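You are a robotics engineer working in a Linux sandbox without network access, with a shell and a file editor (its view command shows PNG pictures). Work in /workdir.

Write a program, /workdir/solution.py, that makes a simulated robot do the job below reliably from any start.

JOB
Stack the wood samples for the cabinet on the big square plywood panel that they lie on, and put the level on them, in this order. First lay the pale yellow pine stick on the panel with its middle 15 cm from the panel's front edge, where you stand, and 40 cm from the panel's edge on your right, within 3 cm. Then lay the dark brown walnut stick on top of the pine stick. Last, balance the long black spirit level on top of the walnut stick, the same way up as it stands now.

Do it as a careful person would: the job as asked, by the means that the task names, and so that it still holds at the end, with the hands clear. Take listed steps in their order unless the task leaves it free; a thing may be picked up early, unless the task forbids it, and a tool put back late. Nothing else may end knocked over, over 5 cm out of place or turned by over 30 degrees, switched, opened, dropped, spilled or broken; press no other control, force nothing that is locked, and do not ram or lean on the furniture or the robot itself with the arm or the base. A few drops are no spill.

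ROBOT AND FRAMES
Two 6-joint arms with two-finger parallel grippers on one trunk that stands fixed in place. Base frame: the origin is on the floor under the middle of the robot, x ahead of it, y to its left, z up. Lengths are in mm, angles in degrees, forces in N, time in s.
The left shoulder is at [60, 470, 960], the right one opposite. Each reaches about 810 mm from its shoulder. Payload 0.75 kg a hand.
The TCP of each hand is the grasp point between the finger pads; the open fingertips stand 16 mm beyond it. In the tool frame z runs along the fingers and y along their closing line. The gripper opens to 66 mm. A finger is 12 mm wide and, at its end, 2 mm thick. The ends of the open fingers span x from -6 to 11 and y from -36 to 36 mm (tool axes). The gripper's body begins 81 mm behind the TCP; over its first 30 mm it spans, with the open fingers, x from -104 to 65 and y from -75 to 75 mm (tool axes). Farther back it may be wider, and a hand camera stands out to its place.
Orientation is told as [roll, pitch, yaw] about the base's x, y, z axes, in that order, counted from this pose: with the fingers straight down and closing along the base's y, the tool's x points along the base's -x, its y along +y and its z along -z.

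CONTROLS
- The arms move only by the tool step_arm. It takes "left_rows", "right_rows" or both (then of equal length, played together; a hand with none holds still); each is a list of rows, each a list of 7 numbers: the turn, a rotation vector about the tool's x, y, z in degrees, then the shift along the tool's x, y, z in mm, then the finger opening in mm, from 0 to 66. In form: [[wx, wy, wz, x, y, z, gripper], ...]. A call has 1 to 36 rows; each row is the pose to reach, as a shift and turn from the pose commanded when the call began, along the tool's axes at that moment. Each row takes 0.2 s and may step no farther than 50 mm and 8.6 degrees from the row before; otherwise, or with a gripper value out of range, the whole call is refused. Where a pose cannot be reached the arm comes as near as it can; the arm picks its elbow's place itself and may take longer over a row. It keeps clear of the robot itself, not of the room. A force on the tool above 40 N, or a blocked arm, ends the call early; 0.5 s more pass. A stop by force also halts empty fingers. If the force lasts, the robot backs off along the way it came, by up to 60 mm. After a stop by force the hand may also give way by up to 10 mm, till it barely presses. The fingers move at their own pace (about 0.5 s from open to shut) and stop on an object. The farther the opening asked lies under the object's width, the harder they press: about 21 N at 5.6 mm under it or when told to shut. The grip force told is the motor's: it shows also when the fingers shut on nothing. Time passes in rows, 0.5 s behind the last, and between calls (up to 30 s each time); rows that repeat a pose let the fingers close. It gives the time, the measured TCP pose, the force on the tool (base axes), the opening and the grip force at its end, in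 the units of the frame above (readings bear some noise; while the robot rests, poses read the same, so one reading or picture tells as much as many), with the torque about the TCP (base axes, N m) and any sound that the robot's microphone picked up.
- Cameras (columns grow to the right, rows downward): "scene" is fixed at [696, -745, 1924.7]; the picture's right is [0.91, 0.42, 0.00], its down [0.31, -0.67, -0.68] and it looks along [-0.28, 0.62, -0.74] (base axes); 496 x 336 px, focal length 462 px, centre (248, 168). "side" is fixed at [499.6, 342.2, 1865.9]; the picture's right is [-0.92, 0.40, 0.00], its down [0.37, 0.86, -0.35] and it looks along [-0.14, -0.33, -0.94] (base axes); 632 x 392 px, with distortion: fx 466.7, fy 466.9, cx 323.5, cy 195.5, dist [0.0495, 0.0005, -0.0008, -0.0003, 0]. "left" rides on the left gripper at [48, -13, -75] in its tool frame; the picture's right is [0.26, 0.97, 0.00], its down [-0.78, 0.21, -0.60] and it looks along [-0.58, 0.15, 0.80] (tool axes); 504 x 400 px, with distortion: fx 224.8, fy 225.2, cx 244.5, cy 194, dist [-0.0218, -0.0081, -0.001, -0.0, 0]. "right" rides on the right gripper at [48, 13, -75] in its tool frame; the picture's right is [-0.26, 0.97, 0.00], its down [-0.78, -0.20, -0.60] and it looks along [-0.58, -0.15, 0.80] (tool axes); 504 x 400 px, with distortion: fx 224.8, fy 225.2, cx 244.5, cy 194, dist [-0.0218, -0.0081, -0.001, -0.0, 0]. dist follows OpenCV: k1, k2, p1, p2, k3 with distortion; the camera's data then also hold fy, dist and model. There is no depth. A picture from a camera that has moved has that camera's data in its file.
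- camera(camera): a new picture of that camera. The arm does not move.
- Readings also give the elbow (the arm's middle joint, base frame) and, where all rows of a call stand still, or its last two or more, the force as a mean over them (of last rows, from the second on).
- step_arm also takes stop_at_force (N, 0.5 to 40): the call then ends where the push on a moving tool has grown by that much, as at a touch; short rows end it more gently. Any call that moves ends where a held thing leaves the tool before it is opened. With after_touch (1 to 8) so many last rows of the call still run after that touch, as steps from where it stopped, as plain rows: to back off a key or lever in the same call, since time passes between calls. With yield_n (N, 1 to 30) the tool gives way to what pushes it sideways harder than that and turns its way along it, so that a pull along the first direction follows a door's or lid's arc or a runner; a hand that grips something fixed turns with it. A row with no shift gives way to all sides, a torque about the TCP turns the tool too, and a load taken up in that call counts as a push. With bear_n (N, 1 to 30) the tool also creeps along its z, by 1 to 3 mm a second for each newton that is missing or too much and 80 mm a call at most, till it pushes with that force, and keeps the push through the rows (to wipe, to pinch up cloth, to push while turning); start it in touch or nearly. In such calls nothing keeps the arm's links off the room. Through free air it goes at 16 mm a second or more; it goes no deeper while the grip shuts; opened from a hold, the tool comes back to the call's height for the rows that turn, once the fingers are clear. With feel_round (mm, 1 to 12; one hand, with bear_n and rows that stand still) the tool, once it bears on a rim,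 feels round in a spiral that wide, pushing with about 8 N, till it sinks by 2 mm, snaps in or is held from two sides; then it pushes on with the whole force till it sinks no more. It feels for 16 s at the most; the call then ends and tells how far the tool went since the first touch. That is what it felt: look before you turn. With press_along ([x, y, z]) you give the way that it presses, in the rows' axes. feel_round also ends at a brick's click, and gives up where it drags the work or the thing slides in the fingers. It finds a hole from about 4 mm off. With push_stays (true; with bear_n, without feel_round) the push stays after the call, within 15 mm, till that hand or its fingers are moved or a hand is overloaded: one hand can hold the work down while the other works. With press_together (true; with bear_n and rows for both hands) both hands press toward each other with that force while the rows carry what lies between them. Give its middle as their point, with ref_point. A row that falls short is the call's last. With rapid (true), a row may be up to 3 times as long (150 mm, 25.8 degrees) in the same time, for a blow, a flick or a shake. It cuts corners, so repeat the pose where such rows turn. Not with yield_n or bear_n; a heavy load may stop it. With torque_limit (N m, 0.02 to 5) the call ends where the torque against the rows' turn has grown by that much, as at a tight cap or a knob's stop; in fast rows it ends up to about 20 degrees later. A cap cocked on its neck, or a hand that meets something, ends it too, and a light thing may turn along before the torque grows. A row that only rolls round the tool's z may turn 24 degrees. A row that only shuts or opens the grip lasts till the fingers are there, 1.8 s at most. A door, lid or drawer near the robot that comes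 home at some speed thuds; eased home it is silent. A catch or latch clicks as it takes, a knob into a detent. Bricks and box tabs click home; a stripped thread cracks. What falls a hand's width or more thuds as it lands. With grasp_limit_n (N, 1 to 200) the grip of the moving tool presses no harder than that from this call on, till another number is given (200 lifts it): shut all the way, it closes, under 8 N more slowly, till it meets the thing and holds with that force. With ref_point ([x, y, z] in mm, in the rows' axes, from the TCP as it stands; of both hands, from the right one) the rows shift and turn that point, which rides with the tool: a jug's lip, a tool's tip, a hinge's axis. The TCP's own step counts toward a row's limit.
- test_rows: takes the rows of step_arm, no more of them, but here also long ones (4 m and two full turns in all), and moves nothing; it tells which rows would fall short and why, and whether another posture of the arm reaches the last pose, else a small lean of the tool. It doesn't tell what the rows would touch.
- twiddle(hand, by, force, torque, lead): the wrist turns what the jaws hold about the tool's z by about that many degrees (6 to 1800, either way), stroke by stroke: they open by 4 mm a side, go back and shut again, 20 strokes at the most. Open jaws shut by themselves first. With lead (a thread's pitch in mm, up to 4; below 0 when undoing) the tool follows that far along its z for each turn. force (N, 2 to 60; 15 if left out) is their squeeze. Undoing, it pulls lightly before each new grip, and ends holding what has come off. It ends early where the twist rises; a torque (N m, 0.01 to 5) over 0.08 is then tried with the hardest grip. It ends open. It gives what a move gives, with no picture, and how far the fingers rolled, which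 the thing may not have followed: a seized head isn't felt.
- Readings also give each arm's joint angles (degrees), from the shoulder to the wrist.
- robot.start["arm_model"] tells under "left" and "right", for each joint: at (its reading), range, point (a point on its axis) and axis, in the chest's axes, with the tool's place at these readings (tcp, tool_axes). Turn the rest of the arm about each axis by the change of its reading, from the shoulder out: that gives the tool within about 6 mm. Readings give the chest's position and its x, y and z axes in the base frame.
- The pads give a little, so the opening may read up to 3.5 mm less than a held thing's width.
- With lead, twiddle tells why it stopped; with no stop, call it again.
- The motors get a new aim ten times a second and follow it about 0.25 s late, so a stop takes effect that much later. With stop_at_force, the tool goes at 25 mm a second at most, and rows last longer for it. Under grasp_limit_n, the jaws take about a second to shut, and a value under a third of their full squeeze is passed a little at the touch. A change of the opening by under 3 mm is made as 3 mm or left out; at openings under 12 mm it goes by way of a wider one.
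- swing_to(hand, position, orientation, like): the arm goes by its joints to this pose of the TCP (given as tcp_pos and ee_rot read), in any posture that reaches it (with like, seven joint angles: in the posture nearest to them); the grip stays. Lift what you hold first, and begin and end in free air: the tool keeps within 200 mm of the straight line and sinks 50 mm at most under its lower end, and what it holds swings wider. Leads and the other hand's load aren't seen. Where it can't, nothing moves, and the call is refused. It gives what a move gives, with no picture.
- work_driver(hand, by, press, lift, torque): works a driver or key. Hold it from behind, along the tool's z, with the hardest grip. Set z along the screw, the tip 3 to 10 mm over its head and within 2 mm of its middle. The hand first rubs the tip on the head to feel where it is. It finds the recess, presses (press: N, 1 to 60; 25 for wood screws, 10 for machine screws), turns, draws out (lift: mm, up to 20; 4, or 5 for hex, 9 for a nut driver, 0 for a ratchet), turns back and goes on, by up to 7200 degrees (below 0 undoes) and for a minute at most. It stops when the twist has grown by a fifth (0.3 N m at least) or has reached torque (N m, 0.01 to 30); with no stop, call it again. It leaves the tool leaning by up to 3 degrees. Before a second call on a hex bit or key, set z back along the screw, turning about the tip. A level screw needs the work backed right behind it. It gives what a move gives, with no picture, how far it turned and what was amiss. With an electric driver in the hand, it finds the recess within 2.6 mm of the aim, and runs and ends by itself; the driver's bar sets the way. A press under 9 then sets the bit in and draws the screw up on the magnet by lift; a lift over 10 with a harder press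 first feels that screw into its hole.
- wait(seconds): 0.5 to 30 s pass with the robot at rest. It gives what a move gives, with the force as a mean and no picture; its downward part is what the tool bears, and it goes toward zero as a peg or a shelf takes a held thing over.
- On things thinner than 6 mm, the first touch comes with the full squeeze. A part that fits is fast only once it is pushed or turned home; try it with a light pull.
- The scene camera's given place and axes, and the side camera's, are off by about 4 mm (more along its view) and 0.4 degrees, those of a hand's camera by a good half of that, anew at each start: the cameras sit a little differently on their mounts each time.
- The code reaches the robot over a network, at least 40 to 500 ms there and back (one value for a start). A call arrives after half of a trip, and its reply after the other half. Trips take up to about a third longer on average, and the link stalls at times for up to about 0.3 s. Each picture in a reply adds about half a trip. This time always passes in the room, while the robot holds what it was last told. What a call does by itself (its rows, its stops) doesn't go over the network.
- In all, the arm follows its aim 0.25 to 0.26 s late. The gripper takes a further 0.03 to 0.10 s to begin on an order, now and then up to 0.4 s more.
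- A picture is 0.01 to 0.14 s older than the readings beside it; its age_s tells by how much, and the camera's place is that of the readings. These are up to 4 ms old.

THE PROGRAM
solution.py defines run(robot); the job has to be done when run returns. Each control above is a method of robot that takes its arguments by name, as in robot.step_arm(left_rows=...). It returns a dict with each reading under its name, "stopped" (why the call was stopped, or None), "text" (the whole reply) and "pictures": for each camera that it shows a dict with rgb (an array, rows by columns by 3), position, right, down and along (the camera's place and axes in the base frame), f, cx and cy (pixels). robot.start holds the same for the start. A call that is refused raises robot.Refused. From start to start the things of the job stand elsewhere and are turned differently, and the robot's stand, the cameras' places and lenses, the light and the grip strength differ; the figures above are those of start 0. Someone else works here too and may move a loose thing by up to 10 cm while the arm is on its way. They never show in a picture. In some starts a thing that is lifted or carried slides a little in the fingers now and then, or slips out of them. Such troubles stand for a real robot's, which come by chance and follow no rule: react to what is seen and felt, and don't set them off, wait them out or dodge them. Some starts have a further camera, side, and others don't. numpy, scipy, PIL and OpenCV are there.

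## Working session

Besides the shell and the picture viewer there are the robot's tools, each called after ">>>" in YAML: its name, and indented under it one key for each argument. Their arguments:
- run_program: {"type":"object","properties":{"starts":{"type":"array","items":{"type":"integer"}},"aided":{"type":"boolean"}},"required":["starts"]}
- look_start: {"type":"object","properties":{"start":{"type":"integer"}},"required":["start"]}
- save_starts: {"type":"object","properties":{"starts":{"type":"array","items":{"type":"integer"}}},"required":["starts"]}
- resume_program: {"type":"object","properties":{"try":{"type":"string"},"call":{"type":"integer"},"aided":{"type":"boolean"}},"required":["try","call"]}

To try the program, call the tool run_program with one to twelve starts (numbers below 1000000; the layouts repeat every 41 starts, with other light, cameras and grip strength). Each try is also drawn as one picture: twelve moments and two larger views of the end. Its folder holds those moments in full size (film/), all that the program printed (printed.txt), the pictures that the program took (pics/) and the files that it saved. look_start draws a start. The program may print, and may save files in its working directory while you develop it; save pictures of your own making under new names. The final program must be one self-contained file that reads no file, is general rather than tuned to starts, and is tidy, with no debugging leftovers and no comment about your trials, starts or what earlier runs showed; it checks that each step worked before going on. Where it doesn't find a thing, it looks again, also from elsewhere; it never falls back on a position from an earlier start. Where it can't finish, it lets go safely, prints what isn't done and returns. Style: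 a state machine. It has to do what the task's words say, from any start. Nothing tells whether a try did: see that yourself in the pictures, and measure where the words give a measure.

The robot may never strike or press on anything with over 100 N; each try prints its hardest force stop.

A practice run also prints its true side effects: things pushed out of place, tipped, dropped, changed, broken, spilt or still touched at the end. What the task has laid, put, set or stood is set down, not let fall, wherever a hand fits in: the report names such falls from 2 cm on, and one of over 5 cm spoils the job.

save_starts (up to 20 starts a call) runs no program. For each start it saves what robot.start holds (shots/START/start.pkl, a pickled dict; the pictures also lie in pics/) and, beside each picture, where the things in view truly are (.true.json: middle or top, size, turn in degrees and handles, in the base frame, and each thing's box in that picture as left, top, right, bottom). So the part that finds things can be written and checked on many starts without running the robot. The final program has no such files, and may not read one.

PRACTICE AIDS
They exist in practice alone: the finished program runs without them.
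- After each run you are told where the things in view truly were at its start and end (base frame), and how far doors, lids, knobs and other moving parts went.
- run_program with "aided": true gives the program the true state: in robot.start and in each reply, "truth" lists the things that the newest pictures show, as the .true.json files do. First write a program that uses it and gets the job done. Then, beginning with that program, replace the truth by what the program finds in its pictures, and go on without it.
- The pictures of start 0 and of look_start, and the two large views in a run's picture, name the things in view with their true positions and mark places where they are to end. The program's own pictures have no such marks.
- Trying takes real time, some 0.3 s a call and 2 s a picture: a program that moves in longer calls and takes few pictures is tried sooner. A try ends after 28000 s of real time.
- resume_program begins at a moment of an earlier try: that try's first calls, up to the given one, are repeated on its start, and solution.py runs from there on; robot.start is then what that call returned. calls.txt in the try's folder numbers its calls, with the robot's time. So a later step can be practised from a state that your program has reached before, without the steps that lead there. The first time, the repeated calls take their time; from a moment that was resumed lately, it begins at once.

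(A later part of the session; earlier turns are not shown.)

```bash
cd /workdir && ls . src runs && cat runs/005_start9/trace.txt | head -200
```

```text
.:
_mod.py
colstat.py
data.py
dev.py
dump.py
dump2.py
exp1.py
lib0.py
mont.py
pics
plot.py
reach.py
rec.py
runs
shots
solution.py
src
start0
t1.py
t2.py
t3.py
v

runs:
003_start0
004_start0
004_start22
004_start9
005_start9

src:
a_base.py
b_vision.py
c_arm.py
d_world.py
   #1 t3 l n13 g66 [197.4, 600.5, 1143.7] [-1.4, 0.3, -0.4] F [-5.4, -5.8, -8.4] w 66.0 0.0  
   #2 t6 r n13 g66 [195.2, -597.7, 1144.2] [1.3, 0.1, 0.2] F [-5.4, 5.7, -9.7] w 66.0 0.1  
PICK pine slack 126.57558167682845
   #5 t12 l n14 g66 [368.9, 148.7, 1027.6] [0.6, -25.3, 0.0] F [0.9, -0.5, 4.7] w 66.0 0.0  
LOOK err [ 7.1  9.7  0.3  2.3  1.6 -0.5] sd [1.4 0.5 0.3 0.3 0.2 0.2] {'pine': [[96, 92], [37, 37], [4, 4]], 'walnut': [[0, 0], [58, 58], [47, 47]], 'level': [[41, 38], [130, 120], [89, 84]]}
      pine [364.9 148.5 955.0] -0.3 [-0.0 -0.0] [([365.0, 150.0, 955.0], -90.0, 0)]
      walnut [ 387.6 -166.8  947.5] 143.5 [0.0 0.0] [([389.0, -164.0, 947.0], -37.0, 0)]
      level [539.4  -3.9 955.0] 89.5 [-0.0 -0.0] [([540.0, -2.0, 955.0], 90.0, 0)]
   #9 t15 l n2 g66 [358.7, 140.2, 998.5] [-1.6, -26.1, 0.8] F [5.1, -8.2, 3.3] w 66.0 0.1  
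   #10 t16 l n1 g66 [356.6, 139.1, 998.3] [-1.5, -26.0, 0.8] F [1.7, -1.1, -4.7] w 66.0 0.1  
   #11 t17 l n1 g66 [356.6, 138.9, 1002.6] [-2.1, -26.4, 1.1] F [1.6, -4.2, -5.4] w 66.0 0.0  
   #12 t18 l n1 g66 [356.9, 138.8, 1004.3] [-2.4, -26.6, 1.2] F [-0.1, -0.5, -6.5] w 66.0 0.1  
LOOK err [ 9.9  9.8 -1.3  2.2  0.1 -0.4] sd [1.7 0.4 0.2 0.3 0.2 0.2] {'pine': [[107, 96], [35, 35], [3, 3]], 'walnut': [[0, 0], [58, 58], [47, 47]], 'level': [[43, 38], [130, 120], [89, 84]]}
      pine [364.2 148.6 955.1] 0.1 [-0.0 -0.0] [([365.0, 150.0, 955.0], -90.0, 0)]
      walnut [ 387.6 -166.8  947.5] 143.5 [0.0 0.0] [([389.0, -164.0, 947.0], -37.0, 0)]
      level [539.3  -4.9 955.0] 89.5 [0.0 0.0] [([540.0, -2.0, 955.0], 90.0, 0)]
   #16 t20 l n4 g66 [355.7, 137.3, 988.1] [-4.8, -26.2, 2.6] F [0.8, -3.5, 5.7] w 66.0 0.1  
   #17 t22 l n6 g66 [355.3, 139.0, 962.0] [-2.9, -25.2, 1.7] F [-0.9, 0.6, 3.6] w 66.0 0.0  
  left [-1.0 -0.2 -0.6  0.4  0.1 -0.0]
LOOK err [ 8.8  9.8 -1.7  2.5  1.4 -0.5] sd [1.8 0.6 0.1 0.2 0.1 0.3] {'pine': [[98, 79], [21, 20], [3, 3]], 'walnut': [[0, 0], [58, 58], [47, 47]], 'level': [[47, 46], [130, 120], [89, 84]]}
      pine [364.1 148.7 955.0] -0.1 [-0.0 -0.0] [([365.0, 150.0, 955.0], -90.0, 0)]
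      walnut [ 387.6 -166.8  947.5] 143.5 [0.0 0.0] [([389.0, -164.0, 947.0], -37.0, 0)]
      level [539.5  -3.9 955.1] 89.5 [-0.0 -0.0] [([540.0, -2.0, 955.0], 90.0, 0)]
   #21 t24 l n5 g0 [355.4, 139.3, 961.5] [-2.8, -25.3, 1.7] F [-0.3, -1.1, 6.5] w 38.4 22.2  
LOOK err [ 8.8  9.9 -1.8  2.5  1.4 -0.5] sd [1.8 0.7 0.6 0.2 0.2 0.3] {'pine': [[69, 40], [18, 18], [3, 3]], 'walnut': [[0, 0], [58, 58], [47, 47]], 'level': [[36, 33], [130, 120], [89, 84]]}
      pine [364.5 147.4 955.0] -0.2 [ 0.1 -0.4] [([365.0, 148.0, 955.0], -90.0, 0)]
      walnut [ 387.6 -166.8  947.5] 143.5 [0.0 0.0] [([389.0, -164.0, 947.0], -37.0, 0)]
      level [539.4  -4.5 955.1] 89.5 [-0.0 -0.0] [([540.0, -2.0, 955.0], 90.0, 0)]
     in_tool [ 1.6 -1.8  4.4] [-0.5 -1.8  0.1 -0.4  0.1  0.3]
PLACE pine
   #25 t26 l n4 g0 [353.5, 141.6, 980.0] [-0.4, -23.8, 0.8] F [0.8, 0.5, -11.4] w 38.4 22.6  
LOOK err [10.2 10.5  0.2  2.7  1.2 -0.6] sd [1.9 0.9 1.0 0.3 0.3 0.3] {'pine': [[66, 39], [18, 18], [3, 0]], 'walnut': [[0, 0], [58, 58], [47, 47]], 'level': [[13, 12], [130, 120], [89, 84]]}
      pine [371.1 148.4 978.6] -1.9 [-2.3 -1.3] [([363.0, 151.0, 973.0], -90.0, 2)]
      walnut [ 387.6 -166.8  947.4] 143.5 [0.0 0.0] [([389.0, -164.0, 947.0], -37.0, 0)]
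      level [539.4  -4.0 955.1] 89.5 [-0.0 -0.0] [([540.0, -2.0, 955.0], 90.0, 0)]
     in_tool [-6.2 -3.8  4.1] [-8.4 -3.8 -0.2  1.6 -3.7  1.2]
   #29 t30 l n10 g0 [389.9, -39.3, 1006.9] [-2.3, -23.4, -16.6] F [-12.1, 23.9, -10.1] w 38.4 22.5  
   #30 t31 l n3 g0 [388.2, -41.1, 989.1] [-1.6, -22.5, -17.1] F [2.4, -4.8, 4.1] w 38.4 21.7  
   #31 t32 l n1 g0 [387.7, -40.3, 987.7] [-1.4, -22.3, -17.1] F [3.1, -4.6, 3.6] w 38.4 22.4  
LOOK err [ 6.7 10.0 -1.3  2.4  1.6 -0.6] sd [2.4 1.1 1.3 0.5 0.6 0.4] {'pine': [[73, 40], [20, 20], [0, 0]], 'walnut': [[37, 37], [58, 58], [30, 29]], 'level': [[29, 10], [130, 120], [89, 84]]}
      pine [402.0 -34.5 984.9] -17.5 [1.0 2.1] [([396.0, -32.0, 980.0], -108.0, 4)]
      walnut [ 387.8 -166.8  947.4] 143.5 [0.0 0.0] [([389.0, -164.0, 947.0], -37.0, 0)]
      level [539.4  -4.4 955.1] 89.5 [-0.0 -0.0] [([540.0, -2.0, 955.0], 90.0, 0)]
     in_tool [-7.4 -1.6  4.3] [-9.6 -1.6 -0.0  2.3 -3.6 -1.8]
   #35 t34 l n4 g0 [389.9, -38.7, 970.4] [1.4, -22.4, -20.4] F [-6.4, 13.0, -3.1] w 38.4 22.1  
LOOK err [ 8.0 10.3 -1.8  2.0  1.7 -0.5] sd [2.2 1.0 0.9 0.3 0.5 0.4] {'pine': [[72, 35], [20, 20], [3, 0]], 'walnut': [[32, 30], [53, 53], [31, 30]], 'level': [[33, 15], [130, 120], [89, 84]]}
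      pine [408.3 -33.8 970.1] -19.2 [-1.6  1.8] [([398.0, -31.0, 964.0], -110.0, 5)]
      walnut [ 387.6 -166.6  947.4] 143.4 [0.0 0.0] [([389.0, -164.0, 947.0], -37.0, 0)]
      level [539.5  -4.5 955.1] 89.5 [-0.0 -0.0] [([540.0, -2.0, 955.0], 90.0, 0)]
     in_tool [-11.5  -1.3   2.5] [-13.6  -1.3  -1.8   2.9  -6.0  -2.7]
   #39 t36 l n4 g0 [386.9, -38.5, 962.7] [2.7, -21.2, -21.2] F [-11.7, 26.2, -6.6] w 38.4 21.2  
  left [-1.6 -0.6 -7.0  0.3  0.9 -0.4]
   #40 t37 l n2 g0 [387.1, -39.0, 962.7] [2.6, -21.3, -21.3] F [-1.0, 4.1, 4.6] w 38.4 21.8  
  left [-1.8 -0.1 -7.0  0.4  0.9 -0.3]
   #41 t38 l n2 g0 [387.3, -39.1, 962.5] [2.6, -21.3, -21.3] F [8.2, -16.4, 14.4] w 38.4 22.2  
  left [-2.0 -0.0 -6.8  0.4  0.9 -0.3]
   #42 t39 l n2 g0 [387.6, -39.5, 962.0] [2.4, -21.5, -21.3] F [8.5, -17.5, 17.3] w 38.4 21.2  
  left [-2.3  0.4 -6.3  0.7  1.1 -0.2]
   #43 t40 l n2 g0 [387.6, -39.9, 961.8] [2.3, -21.7, -21.3] F [8.0, -17.0, 17.7] w 38.4 21.9  
  left [-2.3  0.8 -6.1  0.8  1.2 -0.2]
   #44 t41 l n2 g0 [387.7, -39.8, 961.5] [2.1, -22.0, -21.2] F [9.3, -15.3, 18.1] w 38.4 22.4  
  left [-2.4  0.7 -5.8  1.1  1.4 -0.2]
LOOK err [ 7.4 11.4 -1.3  2.1  1.8 -0.6] sd [2.1 1.0 0.9 0.2 0.4 0.4] {'pine': [[81, 40], [19, 19], [0, 0]], 'walnut': [[19, 17], [52, 52], [33, 32]], 'level': [[31, 12], [130, 120], [89, 84]]}
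      pine [404.8 -34.1 962.0] -20.7 [-3.8  3.1] [([396.0, -31.0, 956.0], -111.0, 2)]
      walnut [ 387.6 -166.6  947.4] 143.4 [0.0 0.0] [([389.0, -164.0, 947.0], -37.0, 0)]
      level [539.4  -4.6 955.1] 89.5 [-0.0 -0.0] [([540.0, -2.0, 955.0], 90.0, 0)]
     in_tool [-11.1  -1.7   1.9] [-13.2  -1.7  -2.4   4.2  -9.1  -2.3]
   #48 t44 l n4 g66 [387.7, -40.1, 961.6] [2.0, -22.1, -21.2] F [3.8, -9.0, 3.1] w 65.4 0.2  
   #49 t46 l n5 g66 [385.9, -41.0, 996.9] [2.5, -20.7, -21.7] F [-13.0, 25.8, -7.3] w 65.4 0.1  
LOOK err [ 8.8  8.4 -2.0  2.3  1.9 -0.6] sd [1.3 0.6 0.2 0.1 0.2 0.2] {'pine': [[119, 111], [33, 32], [0, 0]], 'walnut': [[30, 30], [56, 56], [27, 27]], 'level': [[106, 81], [130, 120], [89, 84]]}
      pine [398.0 -33.6 955.0] -21.2 [ 0.0 -0.0] [([396.0, -31.0, 955.0], -111.0, 0)]
      walnut [ 387.6 -166.8  947.4] 143.5 [0.0 0.0] [([389.0, -164.0, 947.0], -37.0, 0)]
      level [539.5  -4.5 955.1] 89.5 [-0.0 -0.0] [([540.0, -2.0, 955.0], 90.0, 0)]
   #53 t48 l n19 g66 [384.3, -39.4, 1009.5] [2.8, -20.2, -22.0] F [-9.3, 17.8, -5.6] w 65.4 0.1  
PICK walnut slack 130.91864814458182
   #54 t51 r n14 g66 [374.9, -158.2, 1028.3] [0.7, -20.7, -37.4] F [1.4, -0.4, 13.3] w 65.7 0.0  
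LOOK err [-4.5  0.8  1.5  2.0  0.3  0.5] sd [0.9 0.7 0.4 0.2 0.2 0.2] {'pine': [[31, 30], [35, 35], [0, 0]], 'walnut': [[106, 105], [50, 50], [6, 6]], 'level': [[19, 17], [130, 120], [89, 84]]}
      pine [396.2 -33.2 955.0] -21.0 [ 0.0 -0.0] [([396.0, -31.0, 955.0], -111.0, 0)]
      walnut [ 387.3 -167.2  947.4] 143.6 [0.0 0.0] [([389.0, -164.0, 947.0], -37.0, 0)]
      level [539.4  -4.8 955.2] 89.5 [-0.0 -0.0] [([540.0, -2.0, 955.0], 90.0, 0)]
   #58 t54 r n3 g66 [376.9, -157.9, 1018.1] [1.3, -21.1, -37.5] F [2.7, 2.0, 18.4] w 65.4 0.1  
   #59 t54 r n3 g66 [376.9, -157.9, 1017.8] [1.3, -21.1, -37.4] F [1.4, 1.0, 17.1] w 65.7 0.0  
   #60 t55 r n3 g66 [376.9, -157.9, 1017.4] [1.2, -21.1, -37.4] F [1.9, 1.0, 16.5] w 65.7 0.0  
   #61 t56 r n3 g66 [376.9, -158.0, 1017.1] [1.2, -21.1, -37.4] F [1.7, -0.1, 16.0] w 65.7 0.1  
LOOK err [-4.7  1.2  0.8  1.9  0.3  0.5] sd [0.7 0.6 0.3 0.2 0.2 0.2] {'pine': [[30, 30], [30, 29], [0, 0]], 'walnut': [[110, 110], [48, 48], [7, 7]], 'level': [[20, 18], [130, 120], [89, 84]]}
      pine [395.4 -33.1 955.0] -20.9 [0.0 0.0] [([396.0, -31.0, 955.0], -111.0, 0)]
      walnut [ 387.3 -167.2  947.4] 143.7 [0.0 0.0] [([389.0, -164.0, 947.0], -37.0, 0)]
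      level [539.5  -4.8 955.2] 89.5 [-0.0 -0.0] [([540.0, -2.0, 955.0], 90.0, 0)]
   #65 t58 r n6 g66 [376.8, -158.0, 1016.5] [1.1, -21.1, -37.4] F [1.1, -0.2, 16.2] w 65.7 0.0  
   #66 t58 r n13 g66 [376.8, -158.1, 1016.3] [1.1, -21.1, -37.4] F [1.6, -0.5, 15.3] w 65.7 0.0  
  left [ -0.9   1.5 -62.2  -2.1   1.1   0.2]
LOOK err [-4.6  1.2  0.9  1.9  0.4  0.5] sd [0.7 0.5 0.3 0.2 0.2 0.2] {'pine': [[30, 29], [29, 28], [0, 0]], 'walnut': [[110, 109], [48, 48], [7, 7]], 'level': [[20, 18], [130, 120], [89, 84]]}
      pine [395.1 -33.2 955.0] -20.8 [0.0 0.0] [([396.0, -31.0, 955.0], -111.0, 0)]
      walnut [ 387.2 -167.3  947.3] 143.7 [0.0 0.0] [([389.0, -164.0, 947.0], -37.0, 0)]
      level [539.4  -4.8 955.2] 89.5 [-0.0 -0.0] [([540.0, -2.0, 955.0], 90.0, 0)]
   #70 t61 r n5 g0 [376.2, -158.2, 1012.6] [0.3, -21.0, -37.2] F [-5.3, -10.8, 5.8] w 0.0 17.5  
LOOK err [-4.9  1.0  0.0  2.0  0.1  0.5] sd [0.8 0.5 0.4 0.1 0.2 0.2] {'pine': [[32, 32], [29, 29], [0, 0]], 'walnut': [[71, 71], [53, 52], [7, 7]], 'level': [[22, 19], [130, 120], [89, 84]]}
      pine [395.1 -33.4 955.1] -20.9 [-0.0 -0.0] [([396.0, -31.0, 955.0], -111.0, 0)]
      walnut [ 386.6 -167.1  946.2] 143.7 [0.3 0.4] [([389.0, -164.0, 947.0], -37.0, 0)]
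      level [539.4  -4.6 955.2] 89.5 [-0.0 -0.0] [([540.0, -2.0, 955.0], 90.0, 0)]
     in_tool [ 5.2 -1.0 68.6] [ 0.7 -1.0 -0.0  0.7  0.2 -0.2]
PLACE walnut
   #74 t64 r n8 g0 [373.1, -156.5, 1074.9] [-1.9, -20.6, -35.7] F [-10.0, -15.2, -9.8] w 0.0 17.4  
LOOK err [-3.7  1.1 -0.4  1.9 -0.0  0.4] sd [1.3 2.0 1.7 0.3 0.4 0.2] {'pine': [[0, 0], [30, 30], [0, 0]], 'walnut': [[70, 34], [46, 0], [7, 0]], 'level': [[3, 0], [130, 120], [89, 84]]}
      pine [394.8 -33.3 955.1] -20.9 [0.0 0.0] [([396.0, -31.0, 955.0], -111.0, 0)]
      walnut [ 382.0 -167.0 1007.9] 143.4 [1.9 1.6] [([389.0, -164.0, 947.0], -37.0, 0)]
      level [539.5  -4.6 955.2] 89.5 [-0.0 -0.0] [([540.0, -2.0, 955.0], 90.0, 0)]
     in_tool [ 6.3 -1.8 68.5] [ 1.7 -1.8 -0.1  1.0  0.5  0.8]
   #78 t66 r n7 g0 [376.7, -132.8, 1078.9] [-1.1, -20.9, -33.3] F [-9.8, -17.6, -10.1] w 0.0 16.9  
   #79 t67 r n11 g0 [377.0, -132.4, 1079.4] [-1.0, -20.9, -33.3] F [-10.4, -18.3, -9.1] w 0.0 17.7  
   #80 t68 r n11 g0 [376.9, -132.2, 1079.6] [-1.0, -20.9, -33.3] F [-9.6, -17.8, -8.4] w 0.0 17.2  
   #81 t68 r n11 g0 [376.9, -132.1, 1079.7] [-1.0, -20.9, -33.3] F [-7.3, -16.8, -7.6] w 0.0 17.1  
LOOK err [-2.5  7.9 -2.9  1.0  0.6  0.7] sd [1.4 2.0 2.0 0.3 0.4 0.2] {'pine': [[0, 0], [32, 30], [0, 0]], 'walnut': [[0, 0], [43, 18], [8, 1]], 'level': [[0, 0], [130, 120], [89, 84]]}
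      pine [394.7 -33.2 955.1] -21.1 [0.0 0.0] [([396.0, -31.0, 955.0], -111.0, 0)]
      walnut [ 396.2 -132.0  996.0] 146.0 [3.4 1.1] [([389.0, -164.0, 947.0], -37.0, 0)]
      level [539.5  -4.6 955.2] 89.5 [-0.0 -0.0] [([540.0, -2.0, 955.0], 90.0, 0)]
     in_tool [ 6.3  5.9 83.6] [ 1.7  5.9 15.0  1.2  2.5  1.0]
   #85 t70 r n19 g0 [377.0, -132.0, 1080.0] [-1.0, -20.9, -33.3] F [-7.7, -14.3, -5.5] w 0.0 17.4  
LOOK err [-3.1  7.4 -4.4  0.8  0.6  0.8] sd [1.4 1.9 2.0 0.3 0.4 0.2] {'pine': [[0, 0], [32, 30], [0, 0]], 'walnut': [[0, 0], [44, 24], [8, 1]], 'level': [[0, 0], [130, 120], [89, 84]]}
      pine [394.7 -33.1 955.1] -21.1 [0.0 0.0] [([396.0, -31.0, 955.0], -111.0, 0)]
      walnut [ 398.4 -134.0  991.0] 144.8 [3.7 1.9] [([389.0, -164.0, 947.0], -37.0, 0)]
      level [539.5  -4.6 955.2] 89.5 [-0.0 -0.0] [([540.0, -2.0, 955.0], 90.0, 0)]
     in_tool [ 4.8  6.3 88.3] [ 0.2  6.3 19.7  2.3  2.4  1.9]
   #89 t72 r n16 g0 [377.2, -131.8, 1080.2] [-0.9, -20.9, -33.3] F [-6.1, -11.8, -5.1] w 0.0 17.9  
   #90 t72 r n15 g0 [377.2, -131.8, 1080.3] [-0.9, -20.9, -33.3] F [-5.6, -12.0, -4.6] w 0.0 17.5  
  left [-9.6 90.1  0.7  2.3 -3.4 14.2]
   #91 t73 r n2 g0 [377.3, -131.7, 1080.4] [-0.9, -20.9, -33.4] F [-5.2, -11.2, -3.9] w 0.0 16.7  
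  left [-9.7 90.0  0.6  2.3 -3.4 14.3]
   #92 t74 r n2 g0 [377.3, -131.7, 1080.5] [-0.9, -20.9, -33.4] F [-5.1, -9.8, -2.1] w 0.0 17.7  
  left [-9.7 90.0  0.5  2.3 -3.4 14.3]
   #93 t75 r n2 g0 [377.3, -131.6, 1080.6] [-0.9, -20.9, -33.4] F [-4.2, -9.8, -2.3] w 0.0 17.4  
  left [-9.7 89.9  0.4  2.3 -3.4 14.3]
   #94 t76 r n2 g0 [377.4, -131.5, 1080.5] [-0.8, -20.9, -33.5] F [4.1, 4.3, 10.3] w 0.0 17.6  
  left [-9.8 89.8  0.5  2.2 -3.4 14.4]
   #95 t77 r n2 g0 [377.5, -131.4, 1080.3] [-0.7, -20.9, -33.5] F [2.7, 2.9, 9.5] w 0.0 17.0  
  left [-9.9 89.7  0.7  2.1 -3.4 14.3]
LOOK err [-3.9  6.1 -5.7  0.6  0.4  0.8] sd [1.4 1.8 2.0 0.3 0.3 0.2] {'pine': [[0, 0], [33, 32], [0, 0]], 'walnut': [[0, 0], [44, 25], [9, 1]], 'level': [[0, 0], [130, 120], [89, 84]]}
      pine [394.7 -33.0 955.1] -21.2 [0.0 0.0] [([396.0, -31.0, 955.0], -111.0, 0)]
      walnut [ 399.0 -136.2  988.4] 143.9 [4.5 2.2] [([389.0, -164.0, 947.0], -37.0, 0)]
      level [539.5  -4.6 955.2] 89.5 [-0.0 -0.0] [([540.0, -2.0, 955.0], 90.0, 0)]
     in_tool [ 4.2  5.2 90.3] [-0.4  5.2 21.7  3.4  3.1  2.4]
   #99 t80 r n4 g66 [377.6, -132.0, 1080.5] [-0.9, -21.0, -33.4] F [-6.6, -10.7, -7.9] w 66.0 0.0  
   #100 t81 r n5 g66 [375.5, -131.0, 1098.1] [-1.3, -20.7, -32.4] F [-11.8, -18.4, -12.1] w 66.0 0.1  
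LOOK err [-4.0  6.1 -5.6  0.6  0.3  0.9] sd [1.5 2.2 2.4 0.3 0.4 0.2] {'pine': [[0, 0], [33, 32], [0, 0]], 'walnut': [[0, 0], [43, 19], [9, 1]], 'level': [[0, 0], [130, 120], [89, 84]]}
      pine [394.8 -33.0 955.1] -21.2 [0.0 0.0] [([396.0, -31.0, 955.0], -111.0, 0)]
      walnut [ 399.8 -134.5  993.5] 143.8 [0.0 0.0] [([389.0, -164.0, 947.0], -37.0, 0)]
      level [539.5  -4.6 955.2] 89.5 [-0.0 -0.0] [([540.0, -2.0, 955.0], 90.0, 0)]
   #104 t83 r n2 g66 [375.7, -130.3, 1098.5] [-1.3, -20.6, -32.4] F [-12.1, -18.0, -11.8] w 66.0 0.0  
PICK level slack 49.12123662565773
   #105 t87 r n17 g66 [545.9, -188.9, 1019.0] [0.8, -18.9, 87.9] F [21.0, 10.4, 6.9] w 66.0 0.0  
LOOK err [-0.1  3.6  2.8  2.7  0.2 -0.6] sd [1.1 4.6 2.6 0.4 1.2 0.1] {'pine': [[0, 0], [33, 32], [0, 0]], 'walnut': [[59, 0], [6, 5], [15, 0]], 'level': [[97, 80], [126, 120], [72, 68]]}
      pine [394.8 -33.0 955.0] -21.3 [0.0 0.0] [([396.0, -31.0, 955.0], -111.0, 0)]
      walnut [ 399.8 -134.5  993.5] 143.9 [0.0 0.0] [([389.0, -164.0, 947.0], -37.0, 0)]
      level [539.5  -3.4 955.2] 89.5 [-0.0 -0.0] [([540.0, -2.0, 955.0], 90.0, 0)]
   #109 t88 r n2 g66 [538.9, -188.7, 997.5] [0.6, -17.3, 89.8] F [28.6, 12.8, 6.2] w 66.0 0.2  
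   #110 t89 r n1 g66 [536.8, -186.6, 1003.0] [-0.3, -17.1, 90.5] F [27.6, 12.2, 7.2] w 66.0 0.1  
LOOK err [-1.3  0.6  1.7  2.2 -0.6 -0.8] sd [0.6 0.7 1.1 0.2 0.6 0.1] {'pine': [[12, 12], [33, 33], [0, 0]], 'walnut': [[49, 0], [6, 5], [14, 0]], 'level': [[107, 85], [126, 120], [72, 65]]}
      pine [395.0 -33.0 955.1] -21.2 [0.0 0.0] [([396.0, -31.0, 955.0], -111.0, 0)]
      walnut [ 399.8 -134.5  993.5] 143.9 [ 0.0 -0.0] [([389.0, -164.0, 947.0], -37.0, 0)]
      level [539.5  -3.3 955.2] 89.5 [-0.0 -0.0] [([540.0, -2.0, 955.0], 90.0, 0)]
   #114 t92 r n4 g66 [538.6, -183.2, 980.6] [-0.8, -17.9, 90.6] F [14.8, 7.1, 5.5] w 66.0 0.1  
   #115 t93 r n5 g66 [539.0, -184.2, 969.5] [-0.4, -18.3, 90.4] F [2.0, 0.9, 3.6] w 66.0 0.1  
  left [  0.2   0.3 -11.1  -0.5   1.0  -0.0]
LOOK err [-1.2  0.8  2.7  2.2 -0.8 -1.0] sd [0.5 0.7 0.8 0.2 0.4 0.1] {'pine': [[14, 14], [33, 33], [0, 0]], 'walnut': [[16, 0], [5, 3], [11, 0]], 'level': [[103, 84], [112, 103], [71, 67]]}
      pine [395.6 -33.2 955.1] -21.2 [0.0 0.0] [([396.0, -31.0, 955.0], -111.0, 0)]
      walnut [ 399.8 -134.5  993.5] 143.9 [0.0 0.0] [([389.0, -164.0, 947.0], -37.0, 0)]
      level [539.4  -3.0 955.2] 89.5 [-0.0 -0.0] [([540.0, -2.0, 955.0], 90.0, 0)]
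   #119 t96 r n5 g0 [538.3, -184.4, 967.1] [-0.1, -18.3, 90.3] F [-11.4, -5.4, -0.1] w 23.9 21.7  
LOOK err [-0.5  1.0  2.6  2.2 -1.0 -1.0] sd [0.7 0.7 1.0 0.2 0.4 0.2] {'pine': [[0, 0], [33, 33], [0, 0]], 'walnut': [[23, 0], [5, 3], [12, 0]], 'level': [[84, 67], [123, 114], [71, 67]]}
      pine [395.0 -33.0 955.1] -21.3 [0.0 0.0] [([396.0, -31.0, 955.0], -111.0, 0)]
      walnut [ 399.8 -134.5  993.5] 143.9 [0.0 0.0] [([389.0, -164.0, 947.0], -37.0, 0)]
      level [539.8  -3.1 955.7] 89.5 [-0.9 -0.0] [([540.0, -2.0, 955.0], 90.0, 0)]
     in_tool [-164.0    0.6   76.4] [-0.0  0.6 -0.7  0.6 -0.0 -0.2]
   #123 t98 r n2 g0 [537.5, -184.6, 967.2] [0.4, -18.1, 90.1] F [-23.2, -11.2, -8.0] w 23.9 21.6  
LOOK err [-0.1  1.2  2.2  2.3 -1.2 -0.9] sd [0.7 0.7 1.1 0.2 0.4 0.2] {'pine': [[0, 0], [33, 33], [0, 0]], 'walnut': [[22, 0], [5, 3], [12, 0]], 'level': [[85, 69], [123, 112], [71, 64]]}
      pine [394.8 -33.0 955.1] -21.3 [0.0 0.0] [([396.0, -31.0, 955.0], -111.0, 0)]
      walnut [ 399.8 -134.5  993.5] 143.9 [0.0 0.0] [([389.0, -164.0, 947.0], -37.0, 0)]
      level [539.3  -3.3 955.7] 89.4 [-0.6 -0.0] [([540.0, -2.0, 955.0], 89.0, 0)]
     in_tool [-164.0    0.5   75.6] [-0.1  0.5 -1.5  0.6 -0.1 -0.1]
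   #127 t102 r n12 g0 [537.0, -347.9, 967.7] [0.2, -19.2, 90.5] F [17.8, 6.1, 8.5] w 23.9 22.5  
LOOK err [ 0.8  0.7 -0.9  2.0 -1.3 -1.1] sd [1.0 0.8 1.5 0.3 0.7 0.2] {'pine': [[0, 0], [33, 33], [0, 0]], 'walnut': [[0, 0], [43, 19], [21, 1]], 'level': [[83, 67], [122, 122], [72, 68]]}
      pine [394.8 -33.0 955.1] -21.3 [0.0 0.0] [([396.0, -31.0, 955.0], -111.0, 0)]
      walnut [ 399.7 -134.2  993.5] 143.8 [0.0 0.0] [([389.0, -164.0, 947.0], -37.0, 0)]
      level [ 539.2 -167.6  954.9] 89.3 [-0.3 -0.0] [([540.0, -167.0, 955.0], 89.0, 1)]
     in_tool [-163.2    0.6   76.0] [ 0.8  0.6 -1.0  0.1  0.7  0.3]
   #131 t103 r n2 g0 [536.8, -348.2, 967.6] [0.1, -19.4, 90.5] F [17.8, 4.0, 12.9] w 23.9 22.4  
   #132 t106 r n4 g66 [536.8, -348.1, 967.5] [0.0, -19.4, 90.5] F [8.3, 0.8, 3.5] w 66.0 0.1  
   #133 t107 r n5 g66 [536.7, -353.2, 1001.3] [1.5, -18.5, 89.5] F [-5.5, -0.5, -8.2] w 66.0 0.1  
LOOK err [-0.1  0.3 -0.2  2.1 -1.4 -0.9] sd [0.7 0.7 1.6 0.3 0.6 0.1] {'pine': [[11, 11], [33, 33], [0, 0]], 'walnut': [[18, 0], [43, 19], [20, 1]], 'level': [[103, 81], [123, 120], [74, 70]]}
      pine [395.2 -33.0 955.1] -21.3 [0.0 0.0] [([396.0, -31.0, 955.0], -111.0, 0)]
      walnut [ 399.5 -134.0  993.5] 143.7 [0.0 0.0] [([389.0, -164.0, 947.0], -37.0, 0)]
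      level [ 539.5 -167.9  955.0] 89.3 [0.0 0.0] [([540.0, -167.0, 955.0], 89.0, 0)]
PICK level slack 50.05804019511697
   #137 t110 r n6 g66 [538.4, -170.1, 1028.5] [1.6, -22.1, 89.5] F [21.5, 9.1, 8.8] w 66.0 0.0  
LOOK err [ -3.3 -10.3  17.7   1.1   0.0  -1.2] sd [0.6 0.9 1.1 0.3 0.5 0.1] {'pine': [[30, 22], [33, 33], [0, 0]], 'walnut': [[85, 0], [10, 9], [13, 0]], 'level': [[172, 152], [98, 95], [26, 24]]}
      pine [392.4 -32.3 955.0] -21.7 [0.0 0.0] [([396.0, -31.0, 955.0], -111.0, 0)]
      walnut [ 399.3 -134.2  993.5] 143.8 [0.0 0.0] [([389.0, -164.0, 947.0], -37.0, 0)]
      level [ 539.6 -166.6  955.0] 89.2 [ 0.0 -0.0] [([540.0, -167.0, 955.0], 89.0, 0)]
   #141 t112 r n3 g66 [545.0, -156.5, 988.3] [-0.2, -23.6, 90.4] F [22.5, 9.9, 6.3] w 66.0 0.0  
LOOK err [ -3.4 -13.0  12.5   1.1   0.4  -1.4] sd [0.3 0.7 0.4 0.2 0.6 0.1] {'pine': [[0, 0], [33, 33], [0, 0]], 'walnut': [[30, 0], [2, 1], [12, 0]], 'level': [[183, 127], [91, 83], [25, 23]]}
```

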